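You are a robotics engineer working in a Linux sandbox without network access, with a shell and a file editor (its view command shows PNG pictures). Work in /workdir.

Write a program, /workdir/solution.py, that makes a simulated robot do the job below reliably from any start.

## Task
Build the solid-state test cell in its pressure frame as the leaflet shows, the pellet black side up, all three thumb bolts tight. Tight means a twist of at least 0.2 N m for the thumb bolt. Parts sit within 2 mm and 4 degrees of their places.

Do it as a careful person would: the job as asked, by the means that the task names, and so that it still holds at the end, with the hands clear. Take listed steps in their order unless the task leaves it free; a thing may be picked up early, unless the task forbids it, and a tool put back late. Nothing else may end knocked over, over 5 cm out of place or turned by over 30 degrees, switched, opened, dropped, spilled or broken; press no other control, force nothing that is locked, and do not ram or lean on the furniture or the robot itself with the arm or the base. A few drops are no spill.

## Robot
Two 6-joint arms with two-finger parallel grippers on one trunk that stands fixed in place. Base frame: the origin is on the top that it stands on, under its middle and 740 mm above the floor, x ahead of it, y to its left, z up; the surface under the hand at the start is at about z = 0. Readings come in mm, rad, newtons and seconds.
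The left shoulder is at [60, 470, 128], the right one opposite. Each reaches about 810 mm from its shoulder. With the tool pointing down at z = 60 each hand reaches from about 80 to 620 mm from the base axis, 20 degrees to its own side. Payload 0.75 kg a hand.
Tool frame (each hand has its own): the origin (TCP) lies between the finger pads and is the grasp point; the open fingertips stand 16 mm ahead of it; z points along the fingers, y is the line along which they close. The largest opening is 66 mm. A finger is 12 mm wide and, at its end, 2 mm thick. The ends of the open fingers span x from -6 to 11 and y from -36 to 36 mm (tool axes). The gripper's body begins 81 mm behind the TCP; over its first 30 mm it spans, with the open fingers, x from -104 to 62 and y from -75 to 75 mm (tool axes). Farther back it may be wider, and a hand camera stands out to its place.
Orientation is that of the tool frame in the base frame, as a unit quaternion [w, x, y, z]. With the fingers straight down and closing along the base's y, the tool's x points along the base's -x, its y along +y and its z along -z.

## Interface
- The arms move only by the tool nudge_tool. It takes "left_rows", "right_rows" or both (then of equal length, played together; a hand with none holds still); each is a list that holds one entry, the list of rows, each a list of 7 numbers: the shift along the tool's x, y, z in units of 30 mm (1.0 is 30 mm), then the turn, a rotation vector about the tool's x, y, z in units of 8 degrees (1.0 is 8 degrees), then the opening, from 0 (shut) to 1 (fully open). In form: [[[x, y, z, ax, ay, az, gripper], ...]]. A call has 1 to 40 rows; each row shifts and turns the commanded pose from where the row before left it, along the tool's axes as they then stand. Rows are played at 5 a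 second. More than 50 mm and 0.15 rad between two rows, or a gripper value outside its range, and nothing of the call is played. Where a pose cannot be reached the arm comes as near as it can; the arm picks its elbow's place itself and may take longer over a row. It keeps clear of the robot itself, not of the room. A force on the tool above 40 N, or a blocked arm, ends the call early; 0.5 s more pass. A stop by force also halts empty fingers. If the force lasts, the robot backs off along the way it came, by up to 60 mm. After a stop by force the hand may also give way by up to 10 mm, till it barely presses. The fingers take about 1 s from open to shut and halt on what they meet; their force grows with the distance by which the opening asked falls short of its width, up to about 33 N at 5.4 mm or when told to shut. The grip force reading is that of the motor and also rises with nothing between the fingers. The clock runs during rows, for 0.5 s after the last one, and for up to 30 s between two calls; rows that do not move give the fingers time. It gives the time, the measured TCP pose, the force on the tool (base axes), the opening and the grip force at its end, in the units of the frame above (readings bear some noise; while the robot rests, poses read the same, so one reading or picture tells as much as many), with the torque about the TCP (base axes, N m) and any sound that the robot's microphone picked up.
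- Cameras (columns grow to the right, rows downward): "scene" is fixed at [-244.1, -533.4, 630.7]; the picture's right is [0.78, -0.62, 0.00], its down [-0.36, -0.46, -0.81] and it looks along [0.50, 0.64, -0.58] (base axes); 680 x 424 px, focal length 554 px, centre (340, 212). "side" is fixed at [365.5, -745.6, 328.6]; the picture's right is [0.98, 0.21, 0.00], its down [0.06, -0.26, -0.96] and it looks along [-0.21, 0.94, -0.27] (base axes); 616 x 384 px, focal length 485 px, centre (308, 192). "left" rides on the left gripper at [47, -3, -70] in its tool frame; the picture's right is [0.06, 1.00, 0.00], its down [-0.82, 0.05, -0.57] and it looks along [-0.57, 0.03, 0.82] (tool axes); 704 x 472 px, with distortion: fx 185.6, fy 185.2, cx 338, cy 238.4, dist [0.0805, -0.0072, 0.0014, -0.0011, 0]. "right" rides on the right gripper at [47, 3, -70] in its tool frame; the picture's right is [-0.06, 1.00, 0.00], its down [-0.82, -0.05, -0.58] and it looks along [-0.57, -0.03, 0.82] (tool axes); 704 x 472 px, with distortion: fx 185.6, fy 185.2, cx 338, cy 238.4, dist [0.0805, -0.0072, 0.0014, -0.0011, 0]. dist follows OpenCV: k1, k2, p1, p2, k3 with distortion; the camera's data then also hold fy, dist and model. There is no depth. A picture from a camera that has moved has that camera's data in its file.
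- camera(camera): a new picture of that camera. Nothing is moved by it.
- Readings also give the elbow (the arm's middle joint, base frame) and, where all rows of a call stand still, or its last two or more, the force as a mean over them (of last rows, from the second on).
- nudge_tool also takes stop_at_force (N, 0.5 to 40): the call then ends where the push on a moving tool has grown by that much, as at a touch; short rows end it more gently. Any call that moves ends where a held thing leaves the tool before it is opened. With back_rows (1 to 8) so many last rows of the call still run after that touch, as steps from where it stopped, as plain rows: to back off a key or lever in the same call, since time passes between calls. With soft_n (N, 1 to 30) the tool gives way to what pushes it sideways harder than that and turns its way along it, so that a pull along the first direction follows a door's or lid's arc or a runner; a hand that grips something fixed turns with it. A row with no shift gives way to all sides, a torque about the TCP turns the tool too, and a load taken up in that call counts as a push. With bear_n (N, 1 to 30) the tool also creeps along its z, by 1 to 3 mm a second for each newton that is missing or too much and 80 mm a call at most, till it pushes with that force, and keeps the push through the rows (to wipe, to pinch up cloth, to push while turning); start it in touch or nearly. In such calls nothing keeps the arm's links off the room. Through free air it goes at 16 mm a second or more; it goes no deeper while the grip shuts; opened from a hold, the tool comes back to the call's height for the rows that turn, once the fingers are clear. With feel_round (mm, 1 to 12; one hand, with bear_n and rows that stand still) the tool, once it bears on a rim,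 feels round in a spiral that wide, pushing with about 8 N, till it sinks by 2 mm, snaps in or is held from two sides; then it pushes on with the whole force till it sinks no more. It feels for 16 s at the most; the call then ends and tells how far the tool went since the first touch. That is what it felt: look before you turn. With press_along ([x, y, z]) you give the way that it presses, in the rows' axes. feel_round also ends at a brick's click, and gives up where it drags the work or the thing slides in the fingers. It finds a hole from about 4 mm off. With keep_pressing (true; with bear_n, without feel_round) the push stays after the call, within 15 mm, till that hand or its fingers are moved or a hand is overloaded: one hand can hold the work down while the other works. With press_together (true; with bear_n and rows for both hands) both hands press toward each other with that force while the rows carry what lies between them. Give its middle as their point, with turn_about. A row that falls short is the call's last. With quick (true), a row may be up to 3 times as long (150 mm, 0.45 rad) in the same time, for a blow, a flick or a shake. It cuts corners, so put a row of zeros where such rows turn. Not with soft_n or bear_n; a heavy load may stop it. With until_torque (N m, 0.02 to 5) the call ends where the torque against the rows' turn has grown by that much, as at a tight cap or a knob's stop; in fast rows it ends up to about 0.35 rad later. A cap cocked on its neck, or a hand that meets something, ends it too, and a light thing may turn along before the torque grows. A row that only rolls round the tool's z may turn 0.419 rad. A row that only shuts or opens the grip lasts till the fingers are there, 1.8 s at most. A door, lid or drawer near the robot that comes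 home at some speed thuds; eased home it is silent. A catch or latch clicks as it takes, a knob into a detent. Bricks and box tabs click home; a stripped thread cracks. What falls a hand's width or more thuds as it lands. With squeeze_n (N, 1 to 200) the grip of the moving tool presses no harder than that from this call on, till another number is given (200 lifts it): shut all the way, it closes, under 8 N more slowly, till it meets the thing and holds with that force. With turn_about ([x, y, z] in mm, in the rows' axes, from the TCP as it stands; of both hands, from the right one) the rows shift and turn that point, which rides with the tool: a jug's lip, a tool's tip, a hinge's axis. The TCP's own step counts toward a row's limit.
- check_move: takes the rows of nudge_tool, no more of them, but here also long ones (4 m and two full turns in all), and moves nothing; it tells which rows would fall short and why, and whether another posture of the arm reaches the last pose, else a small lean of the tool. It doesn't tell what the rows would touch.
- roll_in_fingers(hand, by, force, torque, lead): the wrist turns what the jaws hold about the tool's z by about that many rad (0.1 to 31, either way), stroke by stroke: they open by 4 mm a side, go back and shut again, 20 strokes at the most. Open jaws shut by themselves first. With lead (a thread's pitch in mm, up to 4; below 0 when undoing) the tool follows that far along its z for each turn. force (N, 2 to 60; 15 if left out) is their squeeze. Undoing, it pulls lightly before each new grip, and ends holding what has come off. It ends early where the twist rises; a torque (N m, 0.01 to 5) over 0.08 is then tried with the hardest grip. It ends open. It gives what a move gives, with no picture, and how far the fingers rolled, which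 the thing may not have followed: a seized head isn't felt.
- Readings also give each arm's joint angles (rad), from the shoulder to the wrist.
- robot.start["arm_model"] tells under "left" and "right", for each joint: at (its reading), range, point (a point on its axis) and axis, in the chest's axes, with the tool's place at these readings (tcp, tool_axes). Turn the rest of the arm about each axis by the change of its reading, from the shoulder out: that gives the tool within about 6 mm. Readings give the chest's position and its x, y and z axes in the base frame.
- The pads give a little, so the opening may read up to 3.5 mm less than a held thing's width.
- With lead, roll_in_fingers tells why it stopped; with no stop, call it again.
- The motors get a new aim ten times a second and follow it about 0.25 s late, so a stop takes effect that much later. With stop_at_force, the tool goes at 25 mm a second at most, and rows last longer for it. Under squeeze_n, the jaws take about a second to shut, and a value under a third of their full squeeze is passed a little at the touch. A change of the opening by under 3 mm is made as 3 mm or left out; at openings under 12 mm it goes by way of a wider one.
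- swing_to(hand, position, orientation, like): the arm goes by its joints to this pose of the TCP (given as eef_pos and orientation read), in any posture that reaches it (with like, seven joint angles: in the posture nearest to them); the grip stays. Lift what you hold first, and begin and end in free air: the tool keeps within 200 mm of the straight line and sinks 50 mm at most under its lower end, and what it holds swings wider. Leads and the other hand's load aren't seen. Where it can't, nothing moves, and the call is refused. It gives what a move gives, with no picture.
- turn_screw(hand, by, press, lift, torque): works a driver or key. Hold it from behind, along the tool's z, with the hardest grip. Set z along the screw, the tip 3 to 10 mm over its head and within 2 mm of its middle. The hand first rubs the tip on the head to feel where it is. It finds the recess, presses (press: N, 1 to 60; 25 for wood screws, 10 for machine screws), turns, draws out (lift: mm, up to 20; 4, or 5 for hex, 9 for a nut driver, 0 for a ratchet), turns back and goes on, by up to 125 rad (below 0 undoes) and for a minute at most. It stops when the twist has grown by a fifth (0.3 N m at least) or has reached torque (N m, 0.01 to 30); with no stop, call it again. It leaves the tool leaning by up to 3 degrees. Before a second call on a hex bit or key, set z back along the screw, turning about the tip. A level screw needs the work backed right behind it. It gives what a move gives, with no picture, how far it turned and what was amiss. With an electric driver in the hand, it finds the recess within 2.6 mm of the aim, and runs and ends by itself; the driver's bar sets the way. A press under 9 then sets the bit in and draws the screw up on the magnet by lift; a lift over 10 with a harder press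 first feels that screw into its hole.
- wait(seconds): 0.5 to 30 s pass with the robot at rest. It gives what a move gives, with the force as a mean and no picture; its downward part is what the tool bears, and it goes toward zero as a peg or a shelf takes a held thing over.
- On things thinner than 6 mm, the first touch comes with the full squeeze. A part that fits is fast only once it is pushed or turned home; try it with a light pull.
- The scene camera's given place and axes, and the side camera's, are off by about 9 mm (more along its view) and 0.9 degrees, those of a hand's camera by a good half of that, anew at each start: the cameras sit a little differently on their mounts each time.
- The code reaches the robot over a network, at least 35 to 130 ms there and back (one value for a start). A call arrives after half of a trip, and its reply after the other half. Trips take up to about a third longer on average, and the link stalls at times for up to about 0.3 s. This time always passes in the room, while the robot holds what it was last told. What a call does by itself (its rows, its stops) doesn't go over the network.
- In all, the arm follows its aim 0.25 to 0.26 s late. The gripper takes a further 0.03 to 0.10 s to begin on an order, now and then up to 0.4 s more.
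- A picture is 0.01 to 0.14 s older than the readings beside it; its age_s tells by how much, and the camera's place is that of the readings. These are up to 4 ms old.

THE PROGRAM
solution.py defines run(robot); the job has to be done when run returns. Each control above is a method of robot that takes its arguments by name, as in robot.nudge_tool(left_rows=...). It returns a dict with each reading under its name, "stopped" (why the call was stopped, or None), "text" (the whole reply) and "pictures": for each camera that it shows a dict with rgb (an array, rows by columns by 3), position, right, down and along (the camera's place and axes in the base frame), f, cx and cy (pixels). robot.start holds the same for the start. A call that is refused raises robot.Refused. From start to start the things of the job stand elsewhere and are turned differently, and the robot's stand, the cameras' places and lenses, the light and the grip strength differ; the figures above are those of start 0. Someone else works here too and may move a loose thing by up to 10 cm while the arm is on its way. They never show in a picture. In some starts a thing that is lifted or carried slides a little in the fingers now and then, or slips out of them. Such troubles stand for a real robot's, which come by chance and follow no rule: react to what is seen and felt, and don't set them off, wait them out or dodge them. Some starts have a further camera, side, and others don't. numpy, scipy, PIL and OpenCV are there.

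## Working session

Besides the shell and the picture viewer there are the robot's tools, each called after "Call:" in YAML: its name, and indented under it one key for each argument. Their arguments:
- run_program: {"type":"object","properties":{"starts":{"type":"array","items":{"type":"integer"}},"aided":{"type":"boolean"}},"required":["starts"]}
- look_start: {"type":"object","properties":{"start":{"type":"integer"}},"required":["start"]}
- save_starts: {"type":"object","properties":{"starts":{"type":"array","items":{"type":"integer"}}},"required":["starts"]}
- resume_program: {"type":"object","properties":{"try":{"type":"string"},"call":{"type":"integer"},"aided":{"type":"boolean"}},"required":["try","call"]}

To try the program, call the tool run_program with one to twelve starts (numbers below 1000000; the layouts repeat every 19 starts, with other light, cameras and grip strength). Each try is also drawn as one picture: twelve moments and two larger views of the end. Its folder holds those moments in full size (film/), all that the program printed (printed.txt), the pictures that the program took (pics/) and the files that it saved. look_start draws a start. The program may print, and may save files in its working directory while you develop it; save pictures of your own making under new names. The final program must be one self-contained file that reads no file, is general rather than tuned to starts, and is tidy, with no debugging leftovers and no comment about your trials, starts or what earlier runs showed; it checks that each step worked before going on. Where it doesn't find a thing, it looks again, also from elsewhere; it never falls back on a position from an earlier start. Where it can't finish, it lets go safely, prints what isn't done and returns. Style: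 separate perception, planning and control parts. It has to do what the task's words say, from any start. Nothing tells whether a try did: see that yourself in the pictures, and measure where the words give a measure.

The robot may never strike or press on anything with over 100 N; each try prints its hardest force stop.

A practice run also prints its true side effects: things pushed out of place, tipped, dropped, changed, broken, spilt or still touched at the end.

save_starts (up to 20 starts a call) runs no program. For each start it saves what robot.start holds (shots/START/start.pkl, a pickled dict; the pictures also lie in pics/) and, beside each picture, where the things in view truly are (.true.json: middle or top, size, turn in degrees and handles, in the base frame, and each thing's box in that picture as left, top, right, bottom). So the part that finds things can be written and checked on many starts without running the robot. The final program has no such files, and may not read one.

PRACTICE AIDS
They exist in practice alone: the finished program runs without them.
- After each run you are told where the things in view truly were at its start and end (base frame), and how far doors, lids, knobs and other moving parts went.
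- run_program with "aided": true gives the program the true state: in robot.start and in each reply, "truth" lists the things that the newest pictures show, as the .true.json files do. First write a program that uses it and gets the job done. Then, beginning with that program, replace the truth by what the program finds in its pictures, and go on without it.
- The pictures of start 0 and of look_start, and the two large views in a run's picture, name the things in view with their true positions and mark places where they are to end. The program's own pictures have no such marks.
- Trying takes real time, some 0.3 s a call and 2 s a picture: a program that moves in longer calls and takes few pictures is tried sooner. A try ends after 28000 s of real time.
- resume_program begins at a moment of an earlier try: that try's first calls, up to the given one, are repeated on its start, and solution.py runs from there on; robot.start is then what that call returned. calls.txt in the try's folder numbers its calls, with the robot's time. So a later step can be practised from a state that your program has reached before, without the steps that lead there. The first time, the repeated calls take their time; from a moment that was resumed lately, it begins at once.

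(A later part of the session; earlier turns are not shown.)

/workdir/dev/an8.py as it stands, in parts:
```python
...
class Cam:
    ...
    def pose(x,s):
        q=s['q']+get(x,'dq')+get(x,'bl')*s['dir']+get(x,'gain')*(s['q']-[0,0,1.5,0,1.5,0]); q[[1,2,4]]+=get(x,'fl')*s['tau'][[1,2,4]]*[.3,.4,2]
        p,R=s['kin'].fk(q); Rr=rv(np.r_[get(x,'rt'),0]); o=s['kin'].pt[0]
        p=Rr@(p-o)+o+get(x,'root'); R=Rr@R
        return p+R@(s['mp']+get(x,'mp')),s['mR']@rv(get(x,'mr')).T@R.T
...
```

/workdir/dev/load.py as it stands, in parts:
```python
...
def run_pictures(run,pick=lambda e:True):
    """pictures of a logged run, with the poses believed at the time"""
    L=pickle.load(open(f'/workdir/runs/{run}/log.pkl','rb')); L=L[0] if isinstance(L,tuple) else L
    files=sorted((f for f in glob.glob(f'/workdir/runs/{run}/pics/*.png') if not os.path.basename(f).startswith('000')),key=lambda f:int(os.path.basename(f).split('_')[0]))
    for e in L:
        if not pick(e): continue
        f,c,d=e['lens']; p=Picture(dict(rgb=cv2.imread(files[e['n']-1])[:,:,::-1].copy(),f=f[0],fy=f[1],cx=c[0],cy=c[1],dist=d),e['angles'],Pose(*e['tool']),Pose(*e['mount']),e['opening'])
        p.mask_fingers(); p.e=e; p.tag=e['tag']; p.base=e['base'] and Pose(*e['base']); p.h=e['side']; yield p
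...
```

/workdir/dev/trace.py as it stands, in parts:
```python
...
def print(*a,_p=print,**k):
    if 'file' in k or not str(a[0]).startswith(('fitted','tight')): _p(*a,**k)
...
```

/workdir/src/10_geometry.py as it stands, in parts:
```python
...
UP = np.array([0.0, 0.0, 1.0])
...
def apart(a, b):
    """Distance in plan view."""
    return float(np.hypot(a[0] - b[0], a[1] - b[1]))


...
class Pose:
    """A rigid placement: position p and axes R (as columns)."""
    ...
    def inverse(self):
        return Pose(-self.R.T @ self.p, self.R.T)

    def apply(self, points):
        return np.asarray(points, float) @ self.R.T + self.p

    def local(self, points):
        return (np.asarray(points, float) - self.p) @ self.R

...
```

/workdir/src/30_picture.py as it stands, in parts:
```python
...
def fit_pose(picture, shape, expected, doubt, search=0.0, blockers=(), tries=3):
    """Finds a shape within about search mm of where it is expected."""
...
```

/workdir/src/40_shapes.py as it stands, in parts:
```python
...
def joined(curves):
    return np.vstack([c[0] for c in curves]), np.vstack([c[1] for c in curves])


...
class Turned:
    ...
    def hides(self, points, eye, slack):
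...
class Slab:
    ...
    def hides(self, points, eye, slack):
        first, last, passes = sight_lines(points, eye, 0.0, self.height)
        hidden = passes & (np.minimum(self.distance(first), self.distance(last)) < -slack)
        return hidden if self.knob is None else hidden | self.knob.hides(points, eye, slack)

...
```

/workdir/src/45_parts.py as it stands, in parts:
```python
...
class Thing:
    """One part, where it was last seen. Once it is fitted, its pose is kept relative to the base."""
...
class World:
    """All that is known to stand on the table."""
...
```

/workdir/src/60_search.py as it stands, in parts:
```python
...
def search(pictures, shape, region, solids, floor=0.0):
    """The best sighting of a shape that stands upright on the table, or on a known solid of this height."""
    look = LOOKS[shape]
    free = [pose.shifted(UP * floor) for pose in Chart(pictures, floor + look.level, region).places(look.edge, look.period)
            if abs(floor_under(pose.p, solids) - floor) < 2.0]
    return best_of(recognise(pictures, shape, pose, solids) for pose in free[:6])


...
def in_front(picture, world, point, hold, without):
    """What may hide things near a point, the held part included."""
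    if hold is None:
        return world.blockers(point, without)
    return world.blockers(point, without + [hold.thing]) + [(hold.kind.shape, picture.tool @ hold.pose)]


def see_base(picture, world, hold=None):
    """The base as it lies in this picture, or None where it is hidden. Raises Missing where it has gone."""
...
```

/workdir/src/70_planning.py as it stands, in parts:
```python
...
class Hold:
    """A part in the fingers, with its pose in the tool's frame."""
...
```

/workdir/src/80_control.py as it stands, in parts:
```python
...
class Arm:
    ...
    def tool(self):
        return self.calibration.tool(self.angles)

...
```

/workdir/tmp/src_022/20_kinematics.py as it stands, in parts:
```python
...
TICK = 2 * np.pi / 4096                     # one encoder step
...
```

```bash
cd /workdir; sed -n 88,130p runs/023_start40/notes.txt | cut -c1-700; echo; grep -n "" runs/023_start39/notes.txt | sed -n 45,75p | cut -c1-200
```

```text
 446 TAKE pellet left 0 [286.29, 258.18, 22.0] to [212.21, 24.17, 65.0]
 451   loose #71 [0.76, -0.02, -0.31] 0.85 52 [-0.88, 0.09, -0.1]
 457   loose #72 [0.05, -0.1, -0.01] 0.92 51 
 461   loose #73 [0.44, 0.42, 0.06] 1.0 23 
 464   hold [3.54, 0.05, 19.26] 12.2 4.1
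 469   held #74 [0.02, -0.0, 0.2] [0.04, 0.3, 0.0] 0.99 23 z 96.96
 469   base #74 [-0.15, 0.02, 0.22, 0.09]
 469   fitted cell body [-3.48, -0.92, 42.97] 0.18 0.61 125
 482   feed 2.4 14 end -1.5(0.1,0.2)9N | 3.4(0.1,0.6)-0 2.6(0.4,0.2)1 2.1(0.4,0.2)0 2.2(-0.6,-0.3)0 2.2(-0.4,-0.2)1 2.2(-0.4,-0.2)-0 2.3(-0.4,-0.2)0 2.3(-0.4,-0.2)-0 2.0(1.0,-0.0)-1 0.3(-0.0,1.1)-0 -1.3(-0.7,1.5)2 -1.1(-0.2,1.1)2 -1.3(0.1,0.5)3 -1.5(0.1,0.2)9
 482   held #75 [-2.0, -0.06, -2.17] [-0.09, -18.08, -0.01] 0.77 30 z 79.45
 482   base #75 [0.04, 0.11, 0.11, -0.04]
 482   fitted cell body [-3.31, -1.02, 42.93] 0.07 0.59 102
 494   feed 2.4 9 end 0.3(-0.0,0.4)5N | 2.8(0.5,-2.0)-2 3.7(1.9,0.4)-0 3.1(-0.2,0.1)1 2.7(-0.0,-0.4)1 2.2(0.3,-0.3)1 1.2(0.2,0.6)1 0.3(0.1,0.4)5 0.3(0.1,0.4)4 0.3(-0.0,0.4)5
 494   held #76 [-0.1, -0.18, -0.17] [-0.0, -0.24, -0.0] 0.69 28 z 79.19
 494   base #76 [0.19, -0.33, 0.02, 0.0]
 494   fitted cell body [-3.22, -0.76, 43.05] 0.03 0.31 51
 502   feed 2.4 7 end 0.8(0.1,-0.3)6N | 1.5(-0.5,1.4)-2 3.6(-0.1,-0.1)-0 3.2(0.1,-0.9)1 2.1(0.1,0.1)0 0.6(0.1,-0.0)4 0.6(0.1,0.0)1 0.8(0.1,-0.3)6
 502   held #77 [3.07, -0.17, -4.53] [-0.09, -5.05, -0.01] 0.72 28 z 84.62
 502   base #77 [-0.1, -0.23, 0.23, -0.12]
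 502   fitted cell body [-3.59, 0.26, 43.02] 0.03 0.41 48
 512   feed 2.4 10 end 5.6(0.4,0.1)10N | 6.1(0.1,-0.2)2 6.1(0.1,-0.3)5 6.1(0.1,0.1)4 5.7(0.4,-0.1)11 5.8(0.4,-0.0)8 5.8(0.2,-0.1)8 5.8(0.2,-0.1)9 6.0(0.3,-0.3)10 6.0(0.5,-0.3)9 5.6(0.4,0.1)10
 512   held #78 [2.06, -0.19, -4.83] [-0.01, 1.36, -0.0] 0.86 28 z 89.73
 512   base #78 [0.19, 0.19, -0.09, -0.04]
 512   fitted cell body [-1.07, -1.15, 43.07] 0.12 0.81 38
 521   feed 2.4 10 end 11.2(0.0,0.5)20N | 11.5(-0.6,0.4)12 11.3(-0.4,0.3)15 11.2(-0.5,0.3)17 11.1(-0.3,0.7)21 10.9(-0.1,0.5)20 10.9(-0.1,0.5)22 11.1(0.0,0.5)24 11.0(0.0,0.4)24 11.1(0.1,0.1)18 11.2(0.0,0.5)20
 521   held #79 [-1.5, 0.12, -0.55] [0.0, -0.02, 0.0] 0.72 28 z 89.66
 521   base #79 [0.12, -0.1, 0.11, 0.09]
 521   fitted cell body [1.73, -0.78, 43.03] 0.11 0.8 35
 530   feed 2.4 10 end 10.7(0.7,1.6)26N | 10.9(0.8,1.8)25 10.9(0.8,1.7)27 10.6(0.7,1.7)29 10.6(0.7,1.7)31 10.6(0.5,1.6)30 10.4(0.5,1.5)33 10.4(0.5,1.4)31 10.4(0.7,1.5)30 10.9(1.0,0.6)25 10.7(0.7,1.6)26
 530   held #80 [0.01, -0.04, -0.0] [-0.01, -0.13, -0.0] 0.78 28 z 89.4
 530   base #80 [-0.08, 0.13, -0.04, -0.04]
 530   fitted cell body [2.26, -1.09, 43.0] 0.06 0.84 35
 534 STOP stopped (left hand): the force on the tool passed its limit at 40 N (the readings are from after the stop); the commanded pose is now the measured one
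 534 RECOVER the left arm was stopped: stopped (left hand): the force on the tool passed its limit at 40 N (the readings are from after the stop); the commanded pose is now the measured one
 543   held #81 [-3.16, 0.64, 9.68] [0.03, -3.87, 0.0] 0.95 30 z 21.2
 546 STOP stopped in row 4 (left hand): the force on the tool passed its limit at 40 N (the readings are from after the stop); the commanded pose is now the measured one
 546 RECOVER the left arm was stopped: stopped in row 4 (left hand): the force on the tool passed its limit at 40 N (the readings are from after the stop); the commanded pose is now the measured one
 548 STOP stopped in row 2 (left hand): the force on the tool passed its limit at 40 N (the readings are from after the stop); the commanded pose is now the measured one
 548 RECOVER the left arm was stopped: stopped in row 2 (left hand): the force on the tool passed its limit at 40 N (the readings are from after the stop); the commanded pose is now the measured one
 552   held #82 [-0.93, 0.04, 0.32] [-0.01, 0.07, -0.01] 0.97 30 z 22.79
 555 STOP stopped in row 4 (left hand): the force on the tool passed its limit at 40 N (the readings are from after the stop); the commanded pose is now the measured one
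 555 RECOVER the left arm was stopped: stopped in row 4 (left hand): the force on the tool passed its limit at 40 N (the readings are from after the stop); the commanded pose is now the measured one
 560   held #83 [-0.11, 0.18, 0.76] [0.03, 0.01, 0.02] 0.86 31 z 21.65

45: 324   base #52 [-0.21, 0.32, 0.4, 0.02]
46: 324   fitted steel piston [0.7, -0.24, 26.93] 0.08 0.7 52
47: 335   feed 26.0 12 end -4.9(-0.2,-0.2)4N | 1.6(0.7,-0.8)1 3.5(0.1,-0.4)-0 2.8(0.2,-0.1)1 2.8(0.2,0.0)1 1.3(-1.1,-0.5)0 0.8(-1.2,-1.1)1 -2.3(-0.8,-1.9)1 -3.6(-0.3,-1.3)2 -4.5(-0.4,-0.6)0 -4.5(-0.1,
48: 335   held #53 [-0.67, -0.05, -0.6] [0.0, -13.98, 0.0] 0.77 36 z 61.16
49: 335   base #53 [-0.27, 0.01, 0.35, 0.0]
50: 335   fitted steel piston [2.44, -0.98, 26.97] 0.12 0.41 60
51: 373   feed 26.0 39 end -26.7(-0.4,-1.6)5N | 1.4(0.1,-0.1)-2 2.1(0.2,-0.1)-0 1.1(0.2,-0.7)1 -0.5(0.0,-1.1)1 -1.0(0.1,-0.1)-0 -1.4(-0.1,-0.7)0 -2.6(-0.2,-0.5)3 -3.5(-0.2,-0.9)2 -4.1(0.0,-1.2)3 -4.3(
52: 373 RECOVER the lower seal ring has left the fingers
53: 396   base #56 [0.17, -0.43, -0.32, 0.04]
54: 396   fitted steel piston [-0.39, -0.53, 26.96] 0.04 0.48 96
55: 396   fitted lower seal ring [3.13, -1.17, 39.07] 0.06 0.64 34
56: 396   base #56 [0.3, -0.09, -0.34, -0.14]
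57: 396   fitted steel piston [0.66, -0.39, 26.99] 0.07 0.58 103
58: 396   fitted lower seal ring [0.7, 1.25, 39.16] 0.0 0.55 34
59: 396   base #56 [-0.23, 0.51, -0.02, 0.06]
60: 396   fitted steel piston [1.09, -0.4, 27.02] 0.07 0.85 97
61: 396   fitted lower seal ring [-2.66, 2.95, 39.05] 0.09 0.45 29
62: 396 SEAT lower seal ring False
63: 411   search 98 12.0 0.02 [224.75, -148.7, 0.0]
64: 411 found lower seal ring [185.78, -68.11, 39.0] from [187.62, -67.16, 39.0]
65: 411 TAKE lower seal ring right 0 [185.78, -68.11, 39.0] to [186.28, -66.64, 39.0]
66: 418   loose #60 [3.98, 8.53, 0.0] 0.48 18 [-0.24, 0.85, 0.44]
67: 424   loose #61 [-0.04, 0.79, 0.04] 0.52 12 
68: 428   loose #62 [0.0, 0.0, 0.0] 0.0 0 
69: 428 RECOVER the lower seal ring is not where it was
70: 450   search 98 12.0 0.09 [184.25, -156.91, 0.0]
71: 450   search 11 4 0.03 [228.2, -133.59, 0.0]
72: 450   search 11 4 0.54 [186.18, -69.32, 65.0]
73: 450   search 11 4 0.11 [232.03, -60.41, 21.0]
74: 450   search 11 4 0.0 None
75: 450   search 11 4 0.05 [278.04, 71.43, 12.0]
```

```bash
cd /workdir; grep -n "TIGHTEN" -A28 runs/023_start41/notes.txt | cut -c1-330 | head -70; cat dev/plancheck.py; cat dev/truth.py | head -30
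```

```text
451:1776 TIGHTEN left 0.0 180.0
452-1789   base #207 [-1.21, 0.89, -0.2, -0.01]
453-1789   bolt #207 13.24
454-1793   base #208 [-0.01, -0.21, 0.0, 0.0]
455-1793   bolt #208 13.36
456-1805   turn False 0 [0.09, 0.04, 0.05] [-0.9, -0.85, 2.77] 25.0
457-1819   turn False 0 [0.03, 0.01, 0.03] [-0.51, 0.14, -0.28] 25.0
458-1833   turn False 0 [0.1, 0.05, 0.03] [-1.04, -0.32, -0.06] 25.0
459-1847   turn False 0 [-0.05, -0.01, 0.04] [-1.75, -0.14, 0.59] 25.0
460-1851   base #209 [0.35, 0.31, -0.09, 0.05]
461-1851   bolt #209 12.16
462-1861   turn False 0 [-0.06, -0.04, 0.04] [-1.38, -0.29, -3.02] 25.0
463-1876   turn False 0 [-0.07, -0.06, 0.06] [-1.81, -0.33, -2.51] 25.0
464-1889   turn False 0 [0.14, 0.04, 0.07] [-1.59, -0.52, 0.34] 25.0
465-1906   turn False 0 [-0.08, -0.03, 0.04] [-1.97, -0.49, 0.33] 25.0
466-1910   base #210 [-0.27, -0.16, -0.14, 0.01]
467-1910   bolt #210 9.9
468-1920   turn False 0 [0.08, 0.02, 0.06] [-1.6, -0.34, -1.46] 25.0
469-1933   turn False 0 [0.07, 0.03, 0.04] [-1.26, -0.28, -0.75] 25.0
470-1952   turn False 0 [0.01, 0.01, 0.03] [-1.71, -0.35, -0.09] 25.2
471-1960 STOP stopped in row 3 (left hand): the torque grew by the amount asked; the commanded pose is now the measured one
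472-1960   turn True 172 [0.05, -0.03, -0.07] [-0.87, -0.01, 0.57] 25.2
473-1962   base #211 [0.19, 0.07, -0.1, -0.07]
474-1962   bolt #211 8.7
475-1980   torque True -0.2:0.00 -0.3:0.03 -0.3:-0.03 -0.3:-0.01 -1.5:0.17 -2.9:0.19 -4.0:0.25 -5.2:0.22 -6.1:0.19 -7.5:0.25 -8.4:0.25 -9.6:0.22 -10.8:0.26 -11.8:0.32 -13.1:0.34 -13.9:0.31 -15.3:0.32 -16.4:0.35 -17.6:0.37 -17.8:0.05
476-1986   base #212 [-0.43, 0.13, -0.47, -0.01]
477-1986   bolt #212 7.88
478:1986 TIGHTEN left 0.0 180.0
479-1990   base #213 None
480-1990   bolt #213 14.42
481-1994   base #214 None
482-1994   bolt #214 14.49
483-2005   turn False 0 [-0.1, 0.03, 0.08] [-1.93, -0.74, -0.03] 25.0
484-2020   turn False 0 [-0.09, 0.06, 0.07] [-1.79, -1.04, 0.2] 25.0
485-2034   turn False 1 [0.0, 0.04, 0.07] [-1.65, -1.0, -1.58] 25.0
486-2047   turn False 0 [0.03, 0.1, 0.06] [-1.69, -0.71, 0.08] 25.0
487-2051   base #215 None
488-2051   bolt #215 12.49
489-2060   turn False 0 [0.08, 0.09, 0.09] [-1.58, -0.88, 0.19] 25.0
490-2074   turn False 0 [-0.06, 0.02, 0.05] [-1.66, -0.93, -0.22] 25.0
491-2087   turn False 0 [-0.04, -0.06, 0.07] [-1.65, -0.88, -0.3] 25.0
492-2099   turn False 0 [0.04, -0.06, 0.04] [-1.78, -0.67, -0.65] 25.0
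493-2104   base #216 None
494-2104   bolt #216 10.06
495-2112   turn False 0 [-0.06, 0.01, 0.06] [-1.41, -0.81, -1.04] 25.0
496-2128   turn False 0 [0.02, -0.03, 0.08] [-0.27, -0.0, 1.38] 25.2
497-2137 STOP stopped in row 3 (left hand): the torque grew by the amount asked; the commanded pose is now the measured one
498-2137   turn True 172 [0.04, -0.01, -0.07] [-0.08, -0.0, 1.7] 25.2
499-2139   base #217 None
500-2139   bolt #217 9.67
501-2153   torque True -1.7:0.22 -2.8:0.20 -4.0:0.21 -5.0:0.24 -6.4:0.25 -7.3:0.23 -8.4:0.24 -9.6:0.28 -10.7:0.29 -11.7:0.25 -12.8:0.33 -14.1:0.33 -14.9:0.35 -16.2:0.36 -16.4:0.08
502-2159   base #218 None
503-2159   bolt #218 7.94
504:2159 TIGHTEN left 0.0 180.0
505-2162   base #219 [0.5, -0.28, -0.52, 0.24]
506-2162   bolt #219 13.64
507-2166   base #220 [0.17, 0.04, -0.18, 0.02]
508-2166   bolt #220 13.99
509-2178   turn False 0 [0.01, -0.02, 0.01] [-2.34, -0.64, -0.57] 25.2
510-2193   turn False 0 [0.02, 0.06, 0.05] [-2.1, -0.64, 0.01] 25.2
511-2208   turn False 0 [-0.07, -0.02, 0.05] [-2.34, -0.64, -0.18] 25.2
512-2220   turn False 0 [0.02, 0.05, 0.05] [-1.69, -0.44, -0.25] 25.2
513-2225   base #221 [-0.15, -0.12, -0.2, -0.12]
514-2225   bolt #221 11.95
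515-2233   turn False 0 [0.13, 0.05, 0.06] [-1.53, -0.39, -0.25] 25.2
516-2247   turn False 0 [0.14, 0.06, 0.05] [-1.48, -0.35, -0.7] 25.2
517-2260   turn False 0 [0.12, 0.03, 0.07] [-1.4, -0.48, 0.25] 25.2
518-2276   turn False 0 [-0.04, -0.03, 0.08] [-1.52, -0.43, -0.06] 25.2
519-2281   base #222 [-0.01, 0.26, -0.41, -0.02]
520-2281   bolt #222 10.04
exec(open('/workdir/dev/load.py').read()); exec(open('/workdir/dev/truth.py').read()); import time
NAMES={'white insulator cup':Kinds.cup,'steel piston':Kinds.steel_piston,'cell body':Kinds.body,'steel jacket':Kinds.jacket,'brass piston':Kinds.brass_piston,'black insulator cap':Kinds.cap,'pressure plate':Kinds.plate}
def seeded(s):
    class R: start=pickle.load(open(f'/workdir/shots/{s}/start.pkl','rb'))
    j=Job(R); w=j.world; T=truth(s); T2=truth((s+19)%38)
    for n in T2:
        if len(T.get(n,[]))<len(T2[n]): T[n]=T2[n]
    t=T['pressure frame base'][0]; w.move_base(Pose(t['centre'],rot_z(t['yaw']*DEG)))
    for n,k in NAMES.items():
        t=T[n][0]; Rz=rot_z(t['yaw']*DEG); w.things.append(Thing(k,Pose(at_height(t['centre']+(Rz@[0,-11.25,0] if k is Kinds.plate else np.zeros(3)),0),Rz)))
    ry=rot_z(T['spacer sleeve'][0]['yaw']*DEG); ty=rot_z(T['cell pellet'][0]['yaw']*DEG)
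    w.fixtures[RACK]=Pose(at_height(np.mean([t['centre'] for t in T['spacer sleeve']],0)+ry@[0,25,0],0),ry); w.fixtures[TRAY]=Pose(at_height(T['cell pellet'][0]['centre']+ty@[21.5,0,0],0),ty)
    for h,c in CONTENTS.items(): w.things+=[Thing(k,w.fixtures[h]@Pose(p),h) for k,p in c]
    try: l=pickle.load(open('/workdir/tmp/leaflets.pkl','rb'))[s%19]; w.fixtures[LEAFLET]=Pose(*l)
    except Exception: pass
    return j
if __name__=='__main__':
  for s in map(int,sys.argv[1:]):
    j=seeded(s); w=j.world; j.put_far_places_first(); out=[]; t0=time.time()
    class F:
        def take(self,t):
            self.t=t; a=t.arm; g=gripping(t.thing.kind,t.thing.pose.p+UP*lift_off(t.thing.kind),t.take_yaw,t.lean)
            if a.planner.route(a.planner.parking,g,OPEN) is None: out.append('NOWAY')
        def set_down(self,arm,place,*a): self.t.thing.pose=Pose(place.p,self.t.thing.pose.R); out.append('F%s%d>'%(arm.side[0],round(self.t.lean/DEG)))
        def insert(self,t,spot): t.thing.fitted=Pose(at_height(spot,t.thing.kind.seat)); w.move_base(w.base); out.append('%s:%s%d'%(t.thing.kind.name.split()[-1][:4],t.arm.side[0],round(t.lean/DEG)))
    j.fitter=F()
    for k,p in j.to_fit:
        try: j.fit(k,p) or j.fit(k,p)
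        except Trouble as e:
            out.append(k.name.upper()+':NONE'); th=[t for t in w.things if t.kind is k and t.fitted is None][0]; th.fitted=Pose(at_height(p,k.seat)); w.move_base(w.base)
    for b in w.fitted(BOLT):
        st=plan_strokes(j.arms,w,b); out.append('T%s%d/%d'%(st.arm.side[0],round(st.lean/DEG),round((st.first-st.last)/DEG)) if st else 'T:NONE')
    print(s,'L' if LEAFLET in w.fixtures else '-',' '.join(out),'%.0fs'%(time.time()-t0),flush=True)
import json,numpy as np
def truth(s):
    seen={}
    for c in ['scene','side','left','right']:
        try: t=json.load(open(f'/workdir/shots/{s}/pics/000_{c}.true.json'))
        except FileNotFoundError: continue
        for th in t['things']: seen[(th['name'],tuple(th['centre']))]=th
    T={}
    for (n,c),th in sorted(seen.items()): T.setdefault(n,[]).append(th)
    return T
```

```bash
cd /workdir; cat > dev/an35.py <<'EOF'
exec(open('/workdir/dev/load.py').read())
K={k.name:k for k in vars(Kinds).values() if isinstance(k,Kind)}
def world_of(p):
    w=World(); w.base=p.base; hold=None
    for n,a,R,f in p.e['things']:
        t=Thing(K[n],Pose(a,R))
        if f: t.fitted=p.base.inverse()@t.pose
        w.things.append(t)
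    h=p.e['hold']
    if h:
        t=[t for t in w.things if t.kind.name==h[0] and t.fitted is None]
        hold=Hold(t[0],Pose(h[1],h[2]),0.8,None) if t else None
    return w,hold
class Pile:
    def __init__(s,parts):
        s.parts=parts; s.radius=max(sh.radius for sh,z in parts)
    def outline(s,eye):
        cur=[]
        for sh,z in s.parts:
            P,T=sh.outline(eye-UP*z); P=P+UP*z; seen=np.ones(len(P),bool)
            for o,oz in s.parts:
                if o is not sh or oz!=z: seen&=~o.hides(P-UP*oz,eye-UP*oz,0.7)
            cur.append((P[seen],T[seen]))
        return joined(cur)
if __name__=='__main__':
  for run in sys.argv[1:]:
    print(run)
    for p in run_pictures(run,lambda e:e['step'] in('steel jacket','pellet','upper seal ring','brass piston') and ('watch' in e['tag'] or 'insert' in e['tag'])):
        w,hold=world_of(p)
        if apart(p.tool.p,w.base.p)>50: continue
        try: base=see_base(p,w,hold)
        except Missing: base=None
        if base is None: print(p.e['n'],'no base'); continue
        out=[]
        for names in (('cell body',),('cell body','steel jacket'),('cell body','steel jacket','upper seal ring','white cup','steel piston')):
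            T=[t for t in w.things if t.fitted is not None and t.kind.name in names]
            if not T: continue
            sh=Pile([(t.kind.shape,t.kind.seat-81) for t in T]); ex=base@Pose([0,0,81.])
            f=fit_pose(p,sh,ex,[.7,.7,.2,.002,.002,.001],1.5,in_front(p,w,ex.p,hold,[t for t in w.things if t.fitted is not None]))
            out.append('%s %.2f %3d'%(np.array2string(base.local(f.pose.p)[:2],formatter={'float':lambda x:'%5.2f'%x}),f.support,f.points))
        print('%3d %-12s %-8s'%(p.e['n'],p.e['step'][:12],p.tag[:8]),' | '.join(out))
EOF
python3 dev/an35.py 023_start40 023_start53 023_start54 023_start41 2>&1 | cut -c1-150 | awk 'NR<=130'
```

```text
023_start40
 68 steel jacket watch_ho [-1.10 -0.84] 0.79 109 | [-1.10 -0.84] 0.79 109 | [-1.11 -0.87] 0.75 145
 69 steel jacket watch_ho [-1.41 -0.49] 0.77 129 | [-1.41 -0.49] 0.77 129 | [-1.43 -0.48] 0.69 187
 70 steel jacket insert<f [-1.33 -0.65] 0.81 124 | [-1.33 -0.65] 0.81 124 | [-1.34 -0.71] 0.72 161
 74 pellet       watch_ho [-1.33 -0.64] 0.64 164 | [-1.31 -0.64] 0.66 256 | [-1.36 -0.66] 0.65 301
 75 pellet       watch_ho [-0.08 -0.66] 0.60 120 | [ 0.05 -0.54] 0.70 204 | [-0.01 -0.55] 0.68 239
 76 pellet       watch_ho [ 0.10 -1.34] 0.67  98 | [ 0.11 -1.19] 0.76 135 | [ 0.10 -1.21] 0.74 146
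 77 pellet       watch_ho [ 0.22 -2.30] 0.58  90 | [ 0.25 -1.27] 0.70 112 | [ 0.23 -1.27] 0.69 115
 78 pellet       watch_ho [-0.36 -0.66] 0.48  90 | [-0.67 -1.18] 0.68  97 | [-0.69 -1.16] 0.68  97
 79 pellet       watch_ho [ 2.18  0.16] 0.45  87 | [ 1.99 -0.40] 0.71  90 | [ 1.99 -0.40] 0.71  90
 80 pellet       watch_ho [ 2.26 -1.29] 0.47  81 | [ 2.05 -0.47] 0.67  87 | [ 2.05 -0.47] 0.67  87
023_start53
 68 steel jacket watch_ho [-1.04 -0.51] 0.85  95 | [-1.04 -0.51] 0.85  95 | [-1.02 -0.47] 0.82 131
 69 steel jacket watch_ho [-0.70 -0.49] 0.85 134 | [-0.70 -0.49] 0.85 134 | [-0.59 -0.42] 0.83 196
 70 steel jacket insert<f [-1.27 -0.40] 0.90 137 | [-1.27 -0.40] 0.90 137 | [-1.29 -0.37] 0.82 188
 74 pellet       watch_ho [-1.28 -0.40] 0.76 175 | [-1.42 -0.40] 0.80 273 | [-1.40 -0.38] 0.78 323
 75 pellet       watch_ho [-1.05 -0.55] 0.67 139 | [-1.09 -0.48] 0.75 222 | [-1.07 -0.47] 0.75 274
 76 pellet       insert<f [-0.28 -0.41] 0.74 181 | [-0.40 -0.34] 0.78 299 | [-0.44 -0.36] 0.75 335
 80 upper seal r watch_ho [-0.31 -0.56] 0.69 176 | [-0.35 -0.50] 0.77 278 | [-0.36 -0.51] 0.75 322
 81 upper seal r watch_ho [-0.18 -0.49] 0.62 121 | [-0.09 -0.37] 0.75 202 | [-0.13 -0.40] 0.73 262
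 82 upper seal r insert<f [-0.22 -0.45] 0.71 156 | [-0.28 -0.27] 0.76 274 | [-0.28 -0.29] 0.73 319
 86 brass piston watch_ho [-0.11 -0.47] 0.66 148 | [-0.31 -0.32] 0.74 240 | [-0.32 -0.32] 0.75 291
 87 brass piston watch_ho [-0.08 -0.14] 0.64  82 | [-0.26 -0.11] 0.75 159 | [-0.37 -0.22] 0.72 213
 88 brass piston watch_ho [-0.91 -1.07] 0.49  80 | [-0.26 -0.01] 0.70 151 | [-0.32 -0.05] 0.72 206
 89 brass piston watch_ho [-0.39  0.43] 0.63  80 | [-0.47  0.56] 0.72 156 | [-0.52  0.49] 0.75 212
 90 brass piston watch_ho [-0.30  0.75] 0.65  77 | [-0.37  0.92] 0.75 148 | [-0.46  0.67] 0.74 205
 91 brass piston watch_ho [-0.21  0.84] 0.65  80 | [-0.30  1.09] 0.77 156 | [-0.40  0.85] 0.73 212
 92 brass piston watch_ho [-0.42  0.71] 0.63  79 | [-0.74  0.81] 0.69 156 | [-0.72  0.71] 0.73 209
 93 brass piston watch_ho [-0.24  0.82] 0.67  81 | [-0.46  1.05] 0.73 157 | [-0.50  0.84] 0.74 210
 94 brass piston watch_ho [-0.29  0.91] 0.63  81 | [-0.51  1.05] 0.72 157 | [-0.53  0.94] 0.73 209
 95 brass piston watch_ho [-0.67  1.00] 0.66  78 | [-0.86  1.22] 0.72 155 | [-0.82  0.98] 0.74 208
 96 brass piston watch_ho [-1.10  0.77] 0.67  82 | [-1.56  0.83] 0.69 161 | [-1.51  0.75] 0.70 212
 97 brass piston watch_ho [-0.94  0.51] 0.70  78 | [-1.07  0.55] 0.76 156 | [-1.11  0.46] 0.73 211
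102 brass piston watch_ho [-0.96  0.38] 0.68 157 | [-1.18  0.61] 0.70 251 | [-1.11  0.52] 0.74 312
103 brass piston watch_ho [-1.21  0.70] 0.63  81 | [-1.58  0.94] 0.72 161 | [-1.53  0.73] 0.70 215
104 brass piston watch_ho [-0.90  0.96] 0.66  82 | [-1.18  1.29] 0.72 162 | [-1.23  0.86] 0.71 218
105 brass piston watch_ho [-1.19  0.95] 0.66  82 | [-1.47  1.04] 0.72 160 | [-1.50  0.95] 0.69 213
106 brass piston watch_ho [-0.54  0.98] 0.68  94 | [-0.73  1.36] 0.74 171 | [-0.80  1.17] 0.73 226
107 brass piston watch_ho [-0.21  1.09] 0.62  94 | [-0.37  1.50] 0.70 171 | [-0.43  1.45] 0.66 223
108 brass piston watch_ho [-0.77  1.01] 0.65  82 | [-1.20  1.25] 0.73 163 | [-1.13  0.97] 0.72 216
109 brass piston watch_ho [-1.04  0.85] 0.64  83 | [-1.51  1.08] 0.70 172 | [-1.40  0.87] 0.69 221
110 brass piston watch_ho [-1.08  0.88] 0.64  98 | [-1.29  1.27] 0.70 182 | [-1.35  1.08] 0.66 234
111 brass piston watch_ho [-1.12  0.92] 0.65  80 | [-1.47  1.28] 0.73 161 | [-1.40  1.03] 0.72 213
112 brass piston watch_ho [-1.28  0.76] 0.68  96 | [-1.48  1.07] 0.72 179 | [-1.48  0.76] 0.69 233
113 brass piston watch_ho [-1.36  1.11] 0.70  77 | [-1.55  1.19] 0.77 153 | [-1.52  0.89] 0.70 209
118 brass piston watch_ho [-1.27  0.70] 0.70 148 | [-1.47  1.11] 0.71 240 | [-1.44  1.10] 0.70 290
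119 brass piston watch_ho [-1.25  1.26] 0.64  80 | [-1.58  1.32] 0.74 160 | [-1.59  1.36] 0.69 211
120 brass piston watch_ho [-1.21  0.99] 0.63  80 | [-1.45  1.16] 0.70 160 | [-1.48  0.84] 0.66 214
121 brass piston watch_ho [-1.20  1.17] 0.59  91 | [-1.70  1.19] 0.71 182 | [-1.76  0.98] 0.65 232
122 brass piston watch_ho [-1.46  1.20] 0.70  79 | [-1.81  1.35] 0.75 160 | [-1.70  1.03] 0.64 213
123 brass piston watch_ho [-0.95  0.88] 0.66  89 | [-1.07  1.31] 0.74 174 | [-1.14  1.11] 0.70 226
124 brass piston watch_ho [-1.39  0.98] 0.68  79 | [-1.64  1.25] 0.74 158 | [-1.66  0.95] 0.68 211
125 brass piston watch_ho [-1.30  1.43] 0.60  98 | [-1.21  1.50] 0.73 178 | [-1.32  1.07] 0.66 229
126 brass piston watch_ho [-1.02  1.07] 0.63  83 | [-1.21  1.53] 0.74 166 | [-1.23  1.49] 0.69 217
127 brass piston watch_ho [-0.94  1.18] 0.62  81 | [-1.05  1.52] 0.70 160 | [-1.11  1.37] 0.65 213
128 brass piston watch_ho [-0.92  1.38] 0.71  95 | [-1.04  1.48] 0.77 176 | [-1.10  1.21] 0.71 228
129 brass piston watch_ho [-0.66  1.69] 0.66  75 | [-0.77  1.47] 0.74 149 | [-0.84  1.19] 0.70 206
134 brass piston watch_ho [-0.73  1.02] 0.69 149 | [-0.96  1.40] 0.69 242 | [-0.92  1.41] 0.70 292
135 brass piston watch_ho [-0.05  1.64] 0.55  79 | [-0.28  1.72] 0.69 158 | [-0.29  1.75] 0.66 212
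136 brass piston watch_ho [ 0.02  0.93] 0.58  82 | [ 0.01  1.58] 0.68 158 | [-0.07  1.60] 0.65 212
137 brass piston watch_ho [ 0.15  1.63] 0.60  82 | [ 0.06  1.89] 0.71 162 | [ 0.04  1.93] 0.67 214
138 brass piston watch_ho [ 0.05  1.65] 0.65  80 | [-0.11  1.80] 0.69 158 | [-0.04  1.91] 0.66 210
139 brass piston watch_ho [-0.42  1.47] 0.68  82 | [-0.72  1.62] 0.79 162 | [-0.71  1.61] 0.74 213
140 brass piston watch_ho [-0.38  1.17] 0.63  79 | [-0.50  1.63] 0.72 159 | [-0.54  1.68] 0.69 212
141 brass piston watch_ho [-0.28  1.90] 0.62  79 | [-0.39  1.91] 0.75 156 | [-0.37  1.94] 0.68 211
142 brass piston watch_ho [-0.39  1.55] 0.62  90 | [-0.52  1.85] 0.74 166 | [-0.55  1.79] 0.71 217
143 brass piston watch_ho [-0.25  1.82] 0.63  79 | [-0.32  1.87] 0.73 155 | [-0.55  1.17] 0.70 214
144 brass piston watch_ho [-0.33  1.64] 0.65  88 | [-0.52  1.81] 0.77 171 | [-0.50  1.84] 0.72 223
145 brass piston watch_ho [-0.05  1.70] 0.59  77 | [-0.16  1.79] 0.67 152 | [-0.28  1.72] 0.64 207
150 brass piston watch_ho [-0.11  1.07] 0.69 151 | [-0.39  1.52] 0.68 242 | [-0.37  1.53] 0.70 293
151 brass piston watch_ho [ 0.13  1.49] 0.58  78 | [ 0.01  1.70] 0.69 153 | [-0.01  1.77] 0.65 208
152 brass piston watch_ho [-0.04  1.42] 0.61  80 | [-0.22  1.52] 0.73 157 | [-0.27  1.43] 0.70 212
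153 brass piston watch_ho [-0.11  1.38] 0.60  83 | [-0.18  1.70] 0.68 162 | [-0.18  1.79] 0.63 215
154 brass piston watch_ho [-0.46  1.28] 0.66  80 | [-0.55  1.75] 0.78 155 | [-0.63  1.56] 0.71 212
155 brass piston watch_ho [-0.46  1.23] 0.63  83 | [-0.62  1.66] 0.75 156 | [-0.69  1.59] 0.69 213
156 brass piston watch_ho [-0.84  1.25] 0.66  80 | [-1.02  1.62] 0.75 154 | [-1.01  1.15] 0.69 211
157 brass piston watch_ho [-0.50  1.32] 0.60  81 | [-0.62  1.75] 0.71 159 | [-0.72  1.62] 0.65 214
158 brass piston watch_ho [-0.21  1.45] 0.63  84 | [-0.27  1.90] 0.70 158 | [-0.26  1.92] 0.68 210
159 brass piston watch_ho [-0.25  1.28] 0.65  77 | [-0.41  1.73] 0.72 153 | [-0.53  1.27] 0.67 211
160 brass piston watch_ho [-0.37  1.26] 0.63  94 | [-0.55  1.67] 0.71 175 | [-0.58  1.69] 0.69 228
161 brass piston watch_ho [-0.22  1.62] 0.62  79 | [-0.30  1.58] 0.71 154 | [-0.37  1.47] 0.67 210
166 brass piston watch_ho [-0.20  1.27] 0.71 149 | [-0.60  1.57] 0.71 243 | [-0.61  1.65] 0.71 291
167 brass piston watch_ho [-0.20  1.56] 0.64  81 | [-0.30  1.87] 0.72 158 | [-0.26  2.07] 0.66 212
168 brass piston watch_ho [-0.56  1.34] 0.62  81 | [-0.72  1.70] 0.73 158 | [-0.76  1.30] 0.66 212
169 brass piston watch_ho [-0.74  1.38] 0.63  92 | [-0.81  1.82] 0.72 173 | [-0.93  1.42] 0.66 227
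170 brass piston watch_ho [-0.67  1.58] 0.65  83 | [-0.85  1.60] 0.70 162 | [-0.96  1.41] 0.66 215
171 brass piston watch_ho [-0.55  1.54] 0.66  79 | [-0.72  1.74] 0.74 155 | [-0.77  1.32] 0.66 212
172 brass piston watch_ho [-0.61  1.44] 0.64  82 | [-0.77  1.76] 0.70 160 | [-0.83  1.73] 0.65 213
173 brass piston watch_ho [-0.49  1.56] 0.64  81 | [-0.66  1.71] 0.68 160 | [-0.62  1.81] 0.65 214
174 brass piston watch_ho [-0.66  1.67] 0.67  86 | [-0.79  1.78] 0.75 166 | [-0.90  1.53] 0.66 223
175 brass piston watch_ho [-1.63 -0.07] 0.51  82 | [-1.17  1.35] 0.74 153 | [-1.13  1.06] 0.71 210
176 brass piston watch_ho [-0.57  1.42] 0.62  91 | [-0.74  1.67] 0.72 170 | [-0.74  1.76] 0.70 223
177 brass piston watch_ho [-0.59  1.01] 0.64  77 | [-0.88  1.47] 0.72 151 | [-0.85  1.28] 0.70 209
182 brass piston watch_ho [-0.62  1.08] 0.71 143 | [-0.90  1.35] 0.69 232 | [-0.90  1.14] 0.73 279
183 brass piston watch_ho [-0.30  1.60] 0.65  81 | [-0.48  1.72] 0.72 159 | [-0.49  1.80] 0.70 212
184 brass piston watch_ho [-0.26  1.26] 0.61  82 | [-0.39  1.60] 0.72 160 | [-0.42  1.57] 0.68 212
185 brass piston watch_ho [-0.04  1.78] 0.59  81 | [-0.21  1.98] 0.72 160 | [-0.20  1.95] 0.67 211
186 brass piston watch_ho [ 0.41  1.44] 0.63  77 | [ 0.36  2.07] 0.66 150 | [ 0.32  2.01] 0.66 206
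187 brass piston watch_ho [ 0.33  0.75] 0.57  90 | [ 0.47  1.55] 0.62 158 | [ 0.50  1.63] 0.61 209
188 brass piston watch_ho [ 0.22  1.49] 0.62  84 | [ 0.02  1.53] 0.74 169 | [-0.06  1.38] 0.69 222
189 brass piston watch_ho [ 0.28  0.90] 0.57  80 | [ 0.18  1.39] 0.68 157 | [ 0.02  0.95] 0.66 210
190 brass piston watch_ho [ 0.31  1.01] 0.60  86 | [ 0.26  1.42] 0.66 163 | [ 0.15  1.53] 0.63 212
191 brass piston watch_ho [-0.07  1.01] 0.62  81 | [-0.23  1.58] 0.71 157 | [-0.33  1.18] 0.70 212
192 brass piston watch_ho [-0.17  1.28] 0.64  98 | [-0.32  1.58] 0.71 181 | [-0.37  1.43] 0.67 232
193 brass piston watch_ho [-0.02  1.57] 0.61  76 | [-0.14  1.60] 0.73 151 | [-0.12  1.72] 0.68 207
023_start54
 68 steel jacket watch_ho [ 0.57 -0.07] 0.75 107 | [ 0.57 -0.07] 0.75 107 | [ 0.24 -0.07] 0.73 174
 69 steel jacket watch_ho [ 1.10  0.30] 0.79 143 | [ 1.10  0.30] 0.79 143 | [ 1.11  0.26] 0.71 210
 70 steel jacket insert<f [ 0.58  0.16] 0.88 141 | [ 0.58  0.16] 0.88 141 | [ 0.41  0.14] 0.84 221
 74 pellet       watch_ho [ 0.80  0.34] 0.62 156 | [ 0.88  0.43] 0.75 252 | [ 0.66  0.31] 0.69 303
 75 pellet       watch_ho [ 0.68  0.02] 0.62 124 | [ 1.13  0.45] 0.71 204 | [ 1.12  0.47] 0.67 239
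 76 pellet       watch_ho [ 0.38  0.25] 0.65 129 | [ 0.54  0.47] 0.66 213 | [ 0.50  0.45] 0.61 246
 77 pellet       watch_ho [ 0.85  0.69] 0.54 128 | [ 1.51  0.45] 0.69 207 | [ 1.49  0.47] 0.66 240
 78 pellet       insert<f [ 0.37  0.53] 0.76 189 | [ 0.53  0.65] 0.75 302 | [-1.55  0.26] 0.55 350
 82 upper seal r watch_ho [ 0.31  0.45] 0.68 168 | [ 0.63  0.67] 0.76 256 | [ 0.61  0.68] 0.73 291
 83 upper seal r watch_ho [ 0.30  0.73] 0.56 134 | [ 0.81  0.86] 0.71 208 | [ 1.00  0.92] 0.64 243
 84 upper seal r watch_ho [ 0.73  0.70] 0.51 132 | [ 1.42  0.79] 0.67 210 | [ 1.43  0.82] 0.63 249
 85 upper seal r watch_ho [ 1.34  0.67] 0.62 131 | [ 1.70  1.00] 0.70 214 | [ 1.68  1.00] 0.66 256
 86 upper seal r watch_ho [ 1.14  0.61] 0.61 114 | [ 1.69  1.15] 0.70 195 | [ 1.68  1.15] 0.63 239
 87 upper seal r watch_ho [ 0.02  0.80] 0.63 135 | [ 0.60  1.15] 0.62 214 | [ 0.82  1.25] 0.61 254
 88 upper seal r watch_ho [ 0.20  0.35] 0.60 129 | [ 0.71  0.83] 0.70 215 | [ 0.74  0.88] 0.67 259
 89 upper seal r watch_ho [ 0.28  0.62] 0.62 125 | [ 1.07  1.12] 0.73 201 | [ 1.06  1.12] 0.66 246
 90 upper seal r watch_ho [-1.40  0.28] 0.53 136 | [ 0.88  1.22] 0.65 210 | [ 0.91  1.25] 0.61 252
 91 upper seal r watch_ho [-1.75 -0.30] 0.49 132 | [ 0.78  1.14] 0.71 198 | [ 0.77  1.16] 0.65 243
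 92 upper seal r watch_ho [-0.24  0.51] 0.62 122 | [ 0.50  1.19] 0.72 207 | [ 0.49  1.20] 0.68 250
 93 upper seal r watch_ho [ 0.53  1.49] 0.57 104 | [ 0.46  1.40] 0.71 190 | [ 0.42  1.41] 0.67 237
 98 upper seal r watch_ho [-0.26  1.04] 0.69 166 | [-0.03  1.25] 0.73 252 | [-0.05  1.26] 0.73 288
 99 upper seal r watch_ho [-1.93 -0.06] 0.49 129 | [ 0.91  1.37] 0.70 211 | [ 0.88  1.36] 0.67 257
100 upper seal r watch_ho [ 1.00  1.22] 0.47 120 | [ 0.85  1.20] 0.64 206 | [ 0.86  1.22] 0.61 252
101 upper seal r insert<f [ 0.32  1.05] 0.70 169 | [-1.74  0.80] 0.49 262 | [-1.91  0.52] 0.50 307
```

```bash
cd /workdir; cat > dev/an36.py <<'EOF'
import glob,re,sys,ast
for f in sorted(glob.glob('/workdir/runs/%s*/notes.txt'%sys.argv[1])):
    cur=None; first=False
    for l in open(f):
        if ' TAKE ' in l: cur=l.split('TAKE')[1].split('[')[0].strip(); first=True
        m=re.search(r'held (#\d+) (\[.*?\]) (\[.*?\]) ([\d.]+) (\d+)',l)
        if m:
            a,b=ast.literal_eval(m[2]),ast.literal_eval(m[3])
            if first and (max(map(abs,a))>1.0 or max(map(abs,b))>2 or float(m[4])<.5): print(f.split('/')[3],cur,m[1],a,b,m[4],m[5])
            first=False
EOF
python3 dev/an36.py 02
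```

```text
022_start22 steel piston left 0 #46 [-0.03, -0.47, 5.94] [-0.07, -0.23, 0.0] 0.78 63
022_start22 spacer sleeve right 0 #122 [0.3, -0.36, 1.28] [0.27, -0.78, 0.01] 0.94 110
023_start41 thumb bolt right 8 #189 [-0.73, 0.27, 1.06] [-0.28, -0.28, 0.04] 0.85 101
023_start41 thumb bolt right 12 #196 [-1.2, 0.38, 0.65] [-0.37, -0.56, 0.08] 0.84 104
023_start46 steel jacket left -4 #68 [1.05, -0.31, -1.05] [0.19, 0.12, 0.01] 0.8 123
023_start50 spacer sleeve right 8 #114 [-1.12, 0.41, -0.2] [-0.32, -0.93, 0.04] 0.88 116
```

```bash
cd /workdir; cat > dev/an37.py <<'EOF'
exec(open('/workdir/dev/load.py').read())
for run in sorted(glob.glob('/workdir/runs/02[23]*')):
    L,M=pickle.load(open(run+'/log.pkl','rb')); out={}
    for e in L:
        if e['step'] in('upper seal ring','pellet') and e['hold'] and 'watch_hold<seek' in e['tag']:
            T=Pose(*e['tool']); tips=T.apply([[-1.8,0,16],[8,0,16]])[:,2].min(); part=(T@Pose(e['hold'][1],e['hold'][2])).p[2]
            out.setdefault(e['step'][:6],[]).append('%.1f/%.1f'%(tips,part))
    print(run[-11:],{k:' '.join(v[:7]) for k,v in out.items()}, [np.round(m[11][10:13],1) for m in M if m[1]=='left'][-1])
EOF
python3 dev/an37.py
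```

```text
022_start19 {} [-0.6  3.9  7.6]
022_start22 {} [-3.7  0.2  0.2]
023_start38 {} [-3.3  2.9 -2.8]
023_start39 {} [ 3.6  4.4 -2.5]
023_start40 {'pellet': '80.7/77.3 79.3/79.1 79.4/79.4 78.9/84.5 78.9/89.7 78.7/89.4'} [  1.4  -2.2 -14.6]
023_start41 {'pellet': '79.1/75.5', 'upper ': '81.0/80.9 81.0/80.8 80.7/80.5 81.1/80.9 81.1/81.4 81.0/81.0 80.8/80.9'} [-6.4  3.   8.7]
023_start46 {'pellet': '79.4/76.5'} [-0.4 -5.5 -2.1]
023_start49 {} [-4.4 -1.4 -2.4]
023_start50 {'pellet': '79.1/77.4', 'upper ': '81.2/79.3'} [0.9 2.4 2.2]
023_start53 {'pellet': '79.2/75.8', 'upper ': '80.9/79.2'} [7.2 2.9 1.7]
023_start54 {'pellet': '80.7/78.9 80.2/78.5 78.8/77.2', 'upper ': '80.7/80.2 80.7/80.4 80.7/80.6 80.7/80.6 81.0/80.7 80.6/81.4 80.8/81.9'} [-2.9 -1.9  2.4]
023_start55 {} [ 4.1  1.3 -9.4]
```

```bash
cd /workdir; cat > dev/an38.py <<'EOF'
exec(open('/workdir/dev/load.py').read())
for run in sorted(glob.glob('/workdir/runs/02[23]*')):
    L,M=pickle.load(open(run+'/log.pkl','rb')); out={}
    for e in L:
        if 'ring' in e['step'] and e['opening']<30: out.setdefault(e['step'][:5],[]).append(('T' if 'sight' in e['tag'] else '')+'%.1f'%e['opening'])
    print(run[-11:],{k:' '.join(v[:9]) for k,v in out.items()}, 'bias',np.round(np.abs([m[8] for m in M]).max(0)/TICK))
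L,M=pickle.load(open('/workdir/runs/023_start50/log.pkl','rb'))
print(sorted({(e['step'],e['opening']) for e in L if e['opening']>24 and not e['hold'] and 'sight' in e['tag'] and e['opening']<60}))
EOF
python3 dev/an38.py; grep -n "ring" -A6 runs/023_start46/notes.txt | sed -n 12,48p | cut -c1-170
```

```text
022_start19 {'lower': 'T21.6 21.6 21.6 21.6 21.6', 'upper': 'T21.2 21.2 21.2'} bias [2. 4. 5. 3. 4. 5.]
022_start22 {'lower': 'T21.6 21.6 21.6', 'upper': 'T21.2 21.2 21.2'} bias [2. 3. 4. 3. 3. 1.]
023_start38 {'lower': 'T21.6 21.6 21.6'} bias [0. 0. 1. 1. 1. 1.]
023_start39 {'lower': 'T21.4 21.4 21.4 T16.8 T21.4 21.4'} bias [2. 3. 4. 4. 3. 1.]
023_start40 {'lower': 'T21.6 21.6 21.6'} bias [ 2. 32. 17.  4. 16.  2.]
023_start41 {'lower': 'T21.4 21.4 21.4', 'upper': 'T21.4 21.4 21.4 21.4 21.4 21.4 21.4 21.4 21.4'} bias [10.  3.  3.  3.  3.  5.]
023_start46 {'lower': 'T21.4 21.4 21.4', 'upper': 'T21.4 T20.5 T21.4 T21.4 T0.0 T17.8 T17.8'} bias [1. 1. 2. 1. 2. 2.]
023_start49 {'lower': 'T21.5 21.5 21.5'} bias [1. 1. 2. 2. 2. 0.]
023_start50 {'lower': 'T21.8 21.8 21.8', 'upper': 'T21.6 21.6 21.6'} bias [4. 3. 3. 4. 3. 4.]
023_start53 {'lower': 'T21.6 21.6 21.6', 'upper': 'T21.3 21.3 21.3'} bias [4. 4. 4. 3. 5. 4.]
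023_start54 {'lower': 'T21.6 21.6 21.6', 'upper': 'T21.4 21.6 21.6 21.6 21.6 21.6 21.6 21.6 21.6'} bias [1. 3. 2. 3. 4. 1.]
023_start55 {'lower': 'T21.7 21.7 T15.9 T18.7 T15.9 T17.1 T17.1 T17.2'} bias [1. 2. 7. 2. 3. 1.]
[('black cap', 38.7), ('black cap', 56.1), ('brass piston', 31.2), ('brass piston', 47.5), ('cell body', 28.8), ('cell body', 45.8), ('lower seal ring', 38.1), ('pellet', 29.0), ('pressure plate', 34.1), ('spacer sleeve', 29.7), ('spacer sleeve', 29.9), ('spacer sleeve', 30.4), ('steel jacket', 39.4), ('steel jacket', 55.9), ('steel piston', 29.0), ('thumb bolt', 24.6), ('thumb bolt', 24.9), ('thumb bolt', 41.6), ('thumb bolt', 42.0), ('upper seal ring', 38.1), ('white cup', 38.7), ('white cup', 39.4), ('white cup', 55.9), ('white cup', 56.1)]
61- 378   loose #59 [-0.29, 0.65, -0.65] 0.88 212 [-0.0, 0.24, 0.27]
62- 383   loose #60 [-0.09, 0.19, 0.01] 0.82 208 
63- 387   loose #61 [0.86, 0.36, -0.04] 0.82 150 
64- 390   hold [0.47, 0.14, 33.59] 29.0 14.1
65- 395   held #62 [-0.01, -0.03, 0.13] [0.09, 0.07, 0.01] 0.84 151 z 83.32
--
102: 521 TAKE upper seal ring left -4 [310.43, 250.23, 22.0] to [150.14, 83.44, 78.2]
103- 525   loose #77 [0.76, -1.9, -0.35] 0.99 65 [-0.33, 0.83, 0.48]
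104- 531   loose #78 [-0.14, 0.18, -0.15] 0.98 65 
105- 534   loose #79 [-0.57, -0.7, 0.16] 0.83 53 
106- 535 STOP stopped in row 4 (left hand): the held thing left the tool; the commanded pose is now the measured one
107- 535 RECOVER the left arm was stopped: stopped in row 4 (left hand): the held thing left the tool; the commanded pose is now the measured one
108- 555   search 98 12.0 0.97 [315.4, 270.8, 0.0]
109: 555 found upper seal ring [310.89, 248.4, 21.66] from [311.74, 246.88, 21.66]
110: 555 TAKE upper seal ring left -4 [310.89, 248.4, 21.66] to [150.14, 83.44, 78.2]
111- 561   loose #83 [-0.63, -0.49, -0.47] 0.94 65 [-0.33, 0.85, 0.48]
112- 566   loose #84 [0.36, 0.04, -0.06] 0.9 65 
113- 575   loose #85 [-0.18, 0.03, 0.25] 0.92 53 
114- 577 STOP stopped in row 3 (left hand): the held thing left the tool; the commanded pose is now the measured one
115- 577 RECOVER the left arm was stopped: stopped in row 3 (left hand): the held thing left the tool; the commanded pose is now the measured one
116- 597   search 98 12.0 0.98 [315.14, 270.75, 0.0]
117: 597 found upper seal ring [310.77, 248.41, 21.38] from [310.37, 248.1, 21.38]
118: 597 TAKE upper seal ring left -4 [310.77, 248.41, 21.38] to [150.14, 83.44, 78.2]
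119- 602   loose #89 [-0.05, -0.68, -0.2] 0.98 65 [-0.33, 0.85, 0.48]
120- 607   loose #90 [-0.13, 0.08, -0.0] 0.96 65 
121- 611   loose #91 [-0.21, 0.23, 0.23] 0.91 53 
122- 613 STOP stopped in row 4 (left hand): the held thing left the tool; the commanded pose is now the measured one
123- 613 RECOVER the left arm was stopped: stopped in row 4 (left hand): the held thing left the tool; the commanded pose is now the measured one
124- 633   search 98 12.0 0.97 [314.82, 270.84, 0.0]
125: 633 found upper seal ring [310.57, 249.14, 21.41] from [311.22, 247.33, 21.41]
126: 633 TAKE upper seal ring left -4 [310.57, 249.14, 21.41] to [150.14, 83.44, 78.2]
127- 638   loose #95 [-0.05, -0.46, -0.16] 0.98 65 [-0.33, 0.85, 0.48]
128- 644   loose #96 [-0.37, -0.18, -0.18] 0.98 65 
129- 647   loose #97 [0.2, 0.16, 0.36] 0.93 52 
130- 650   hold [1.63, -0.06, 17.73] 21.4 4.6
131- 655 STOP stopped in row 18 (left hand): the held thing left the tool; the commanded pose is now the measured one
132- 655 RECOVER the left arm was stopped: stopped in row 18 (left hand): the held thing left the tool; the commanded pose is now the measured one
```

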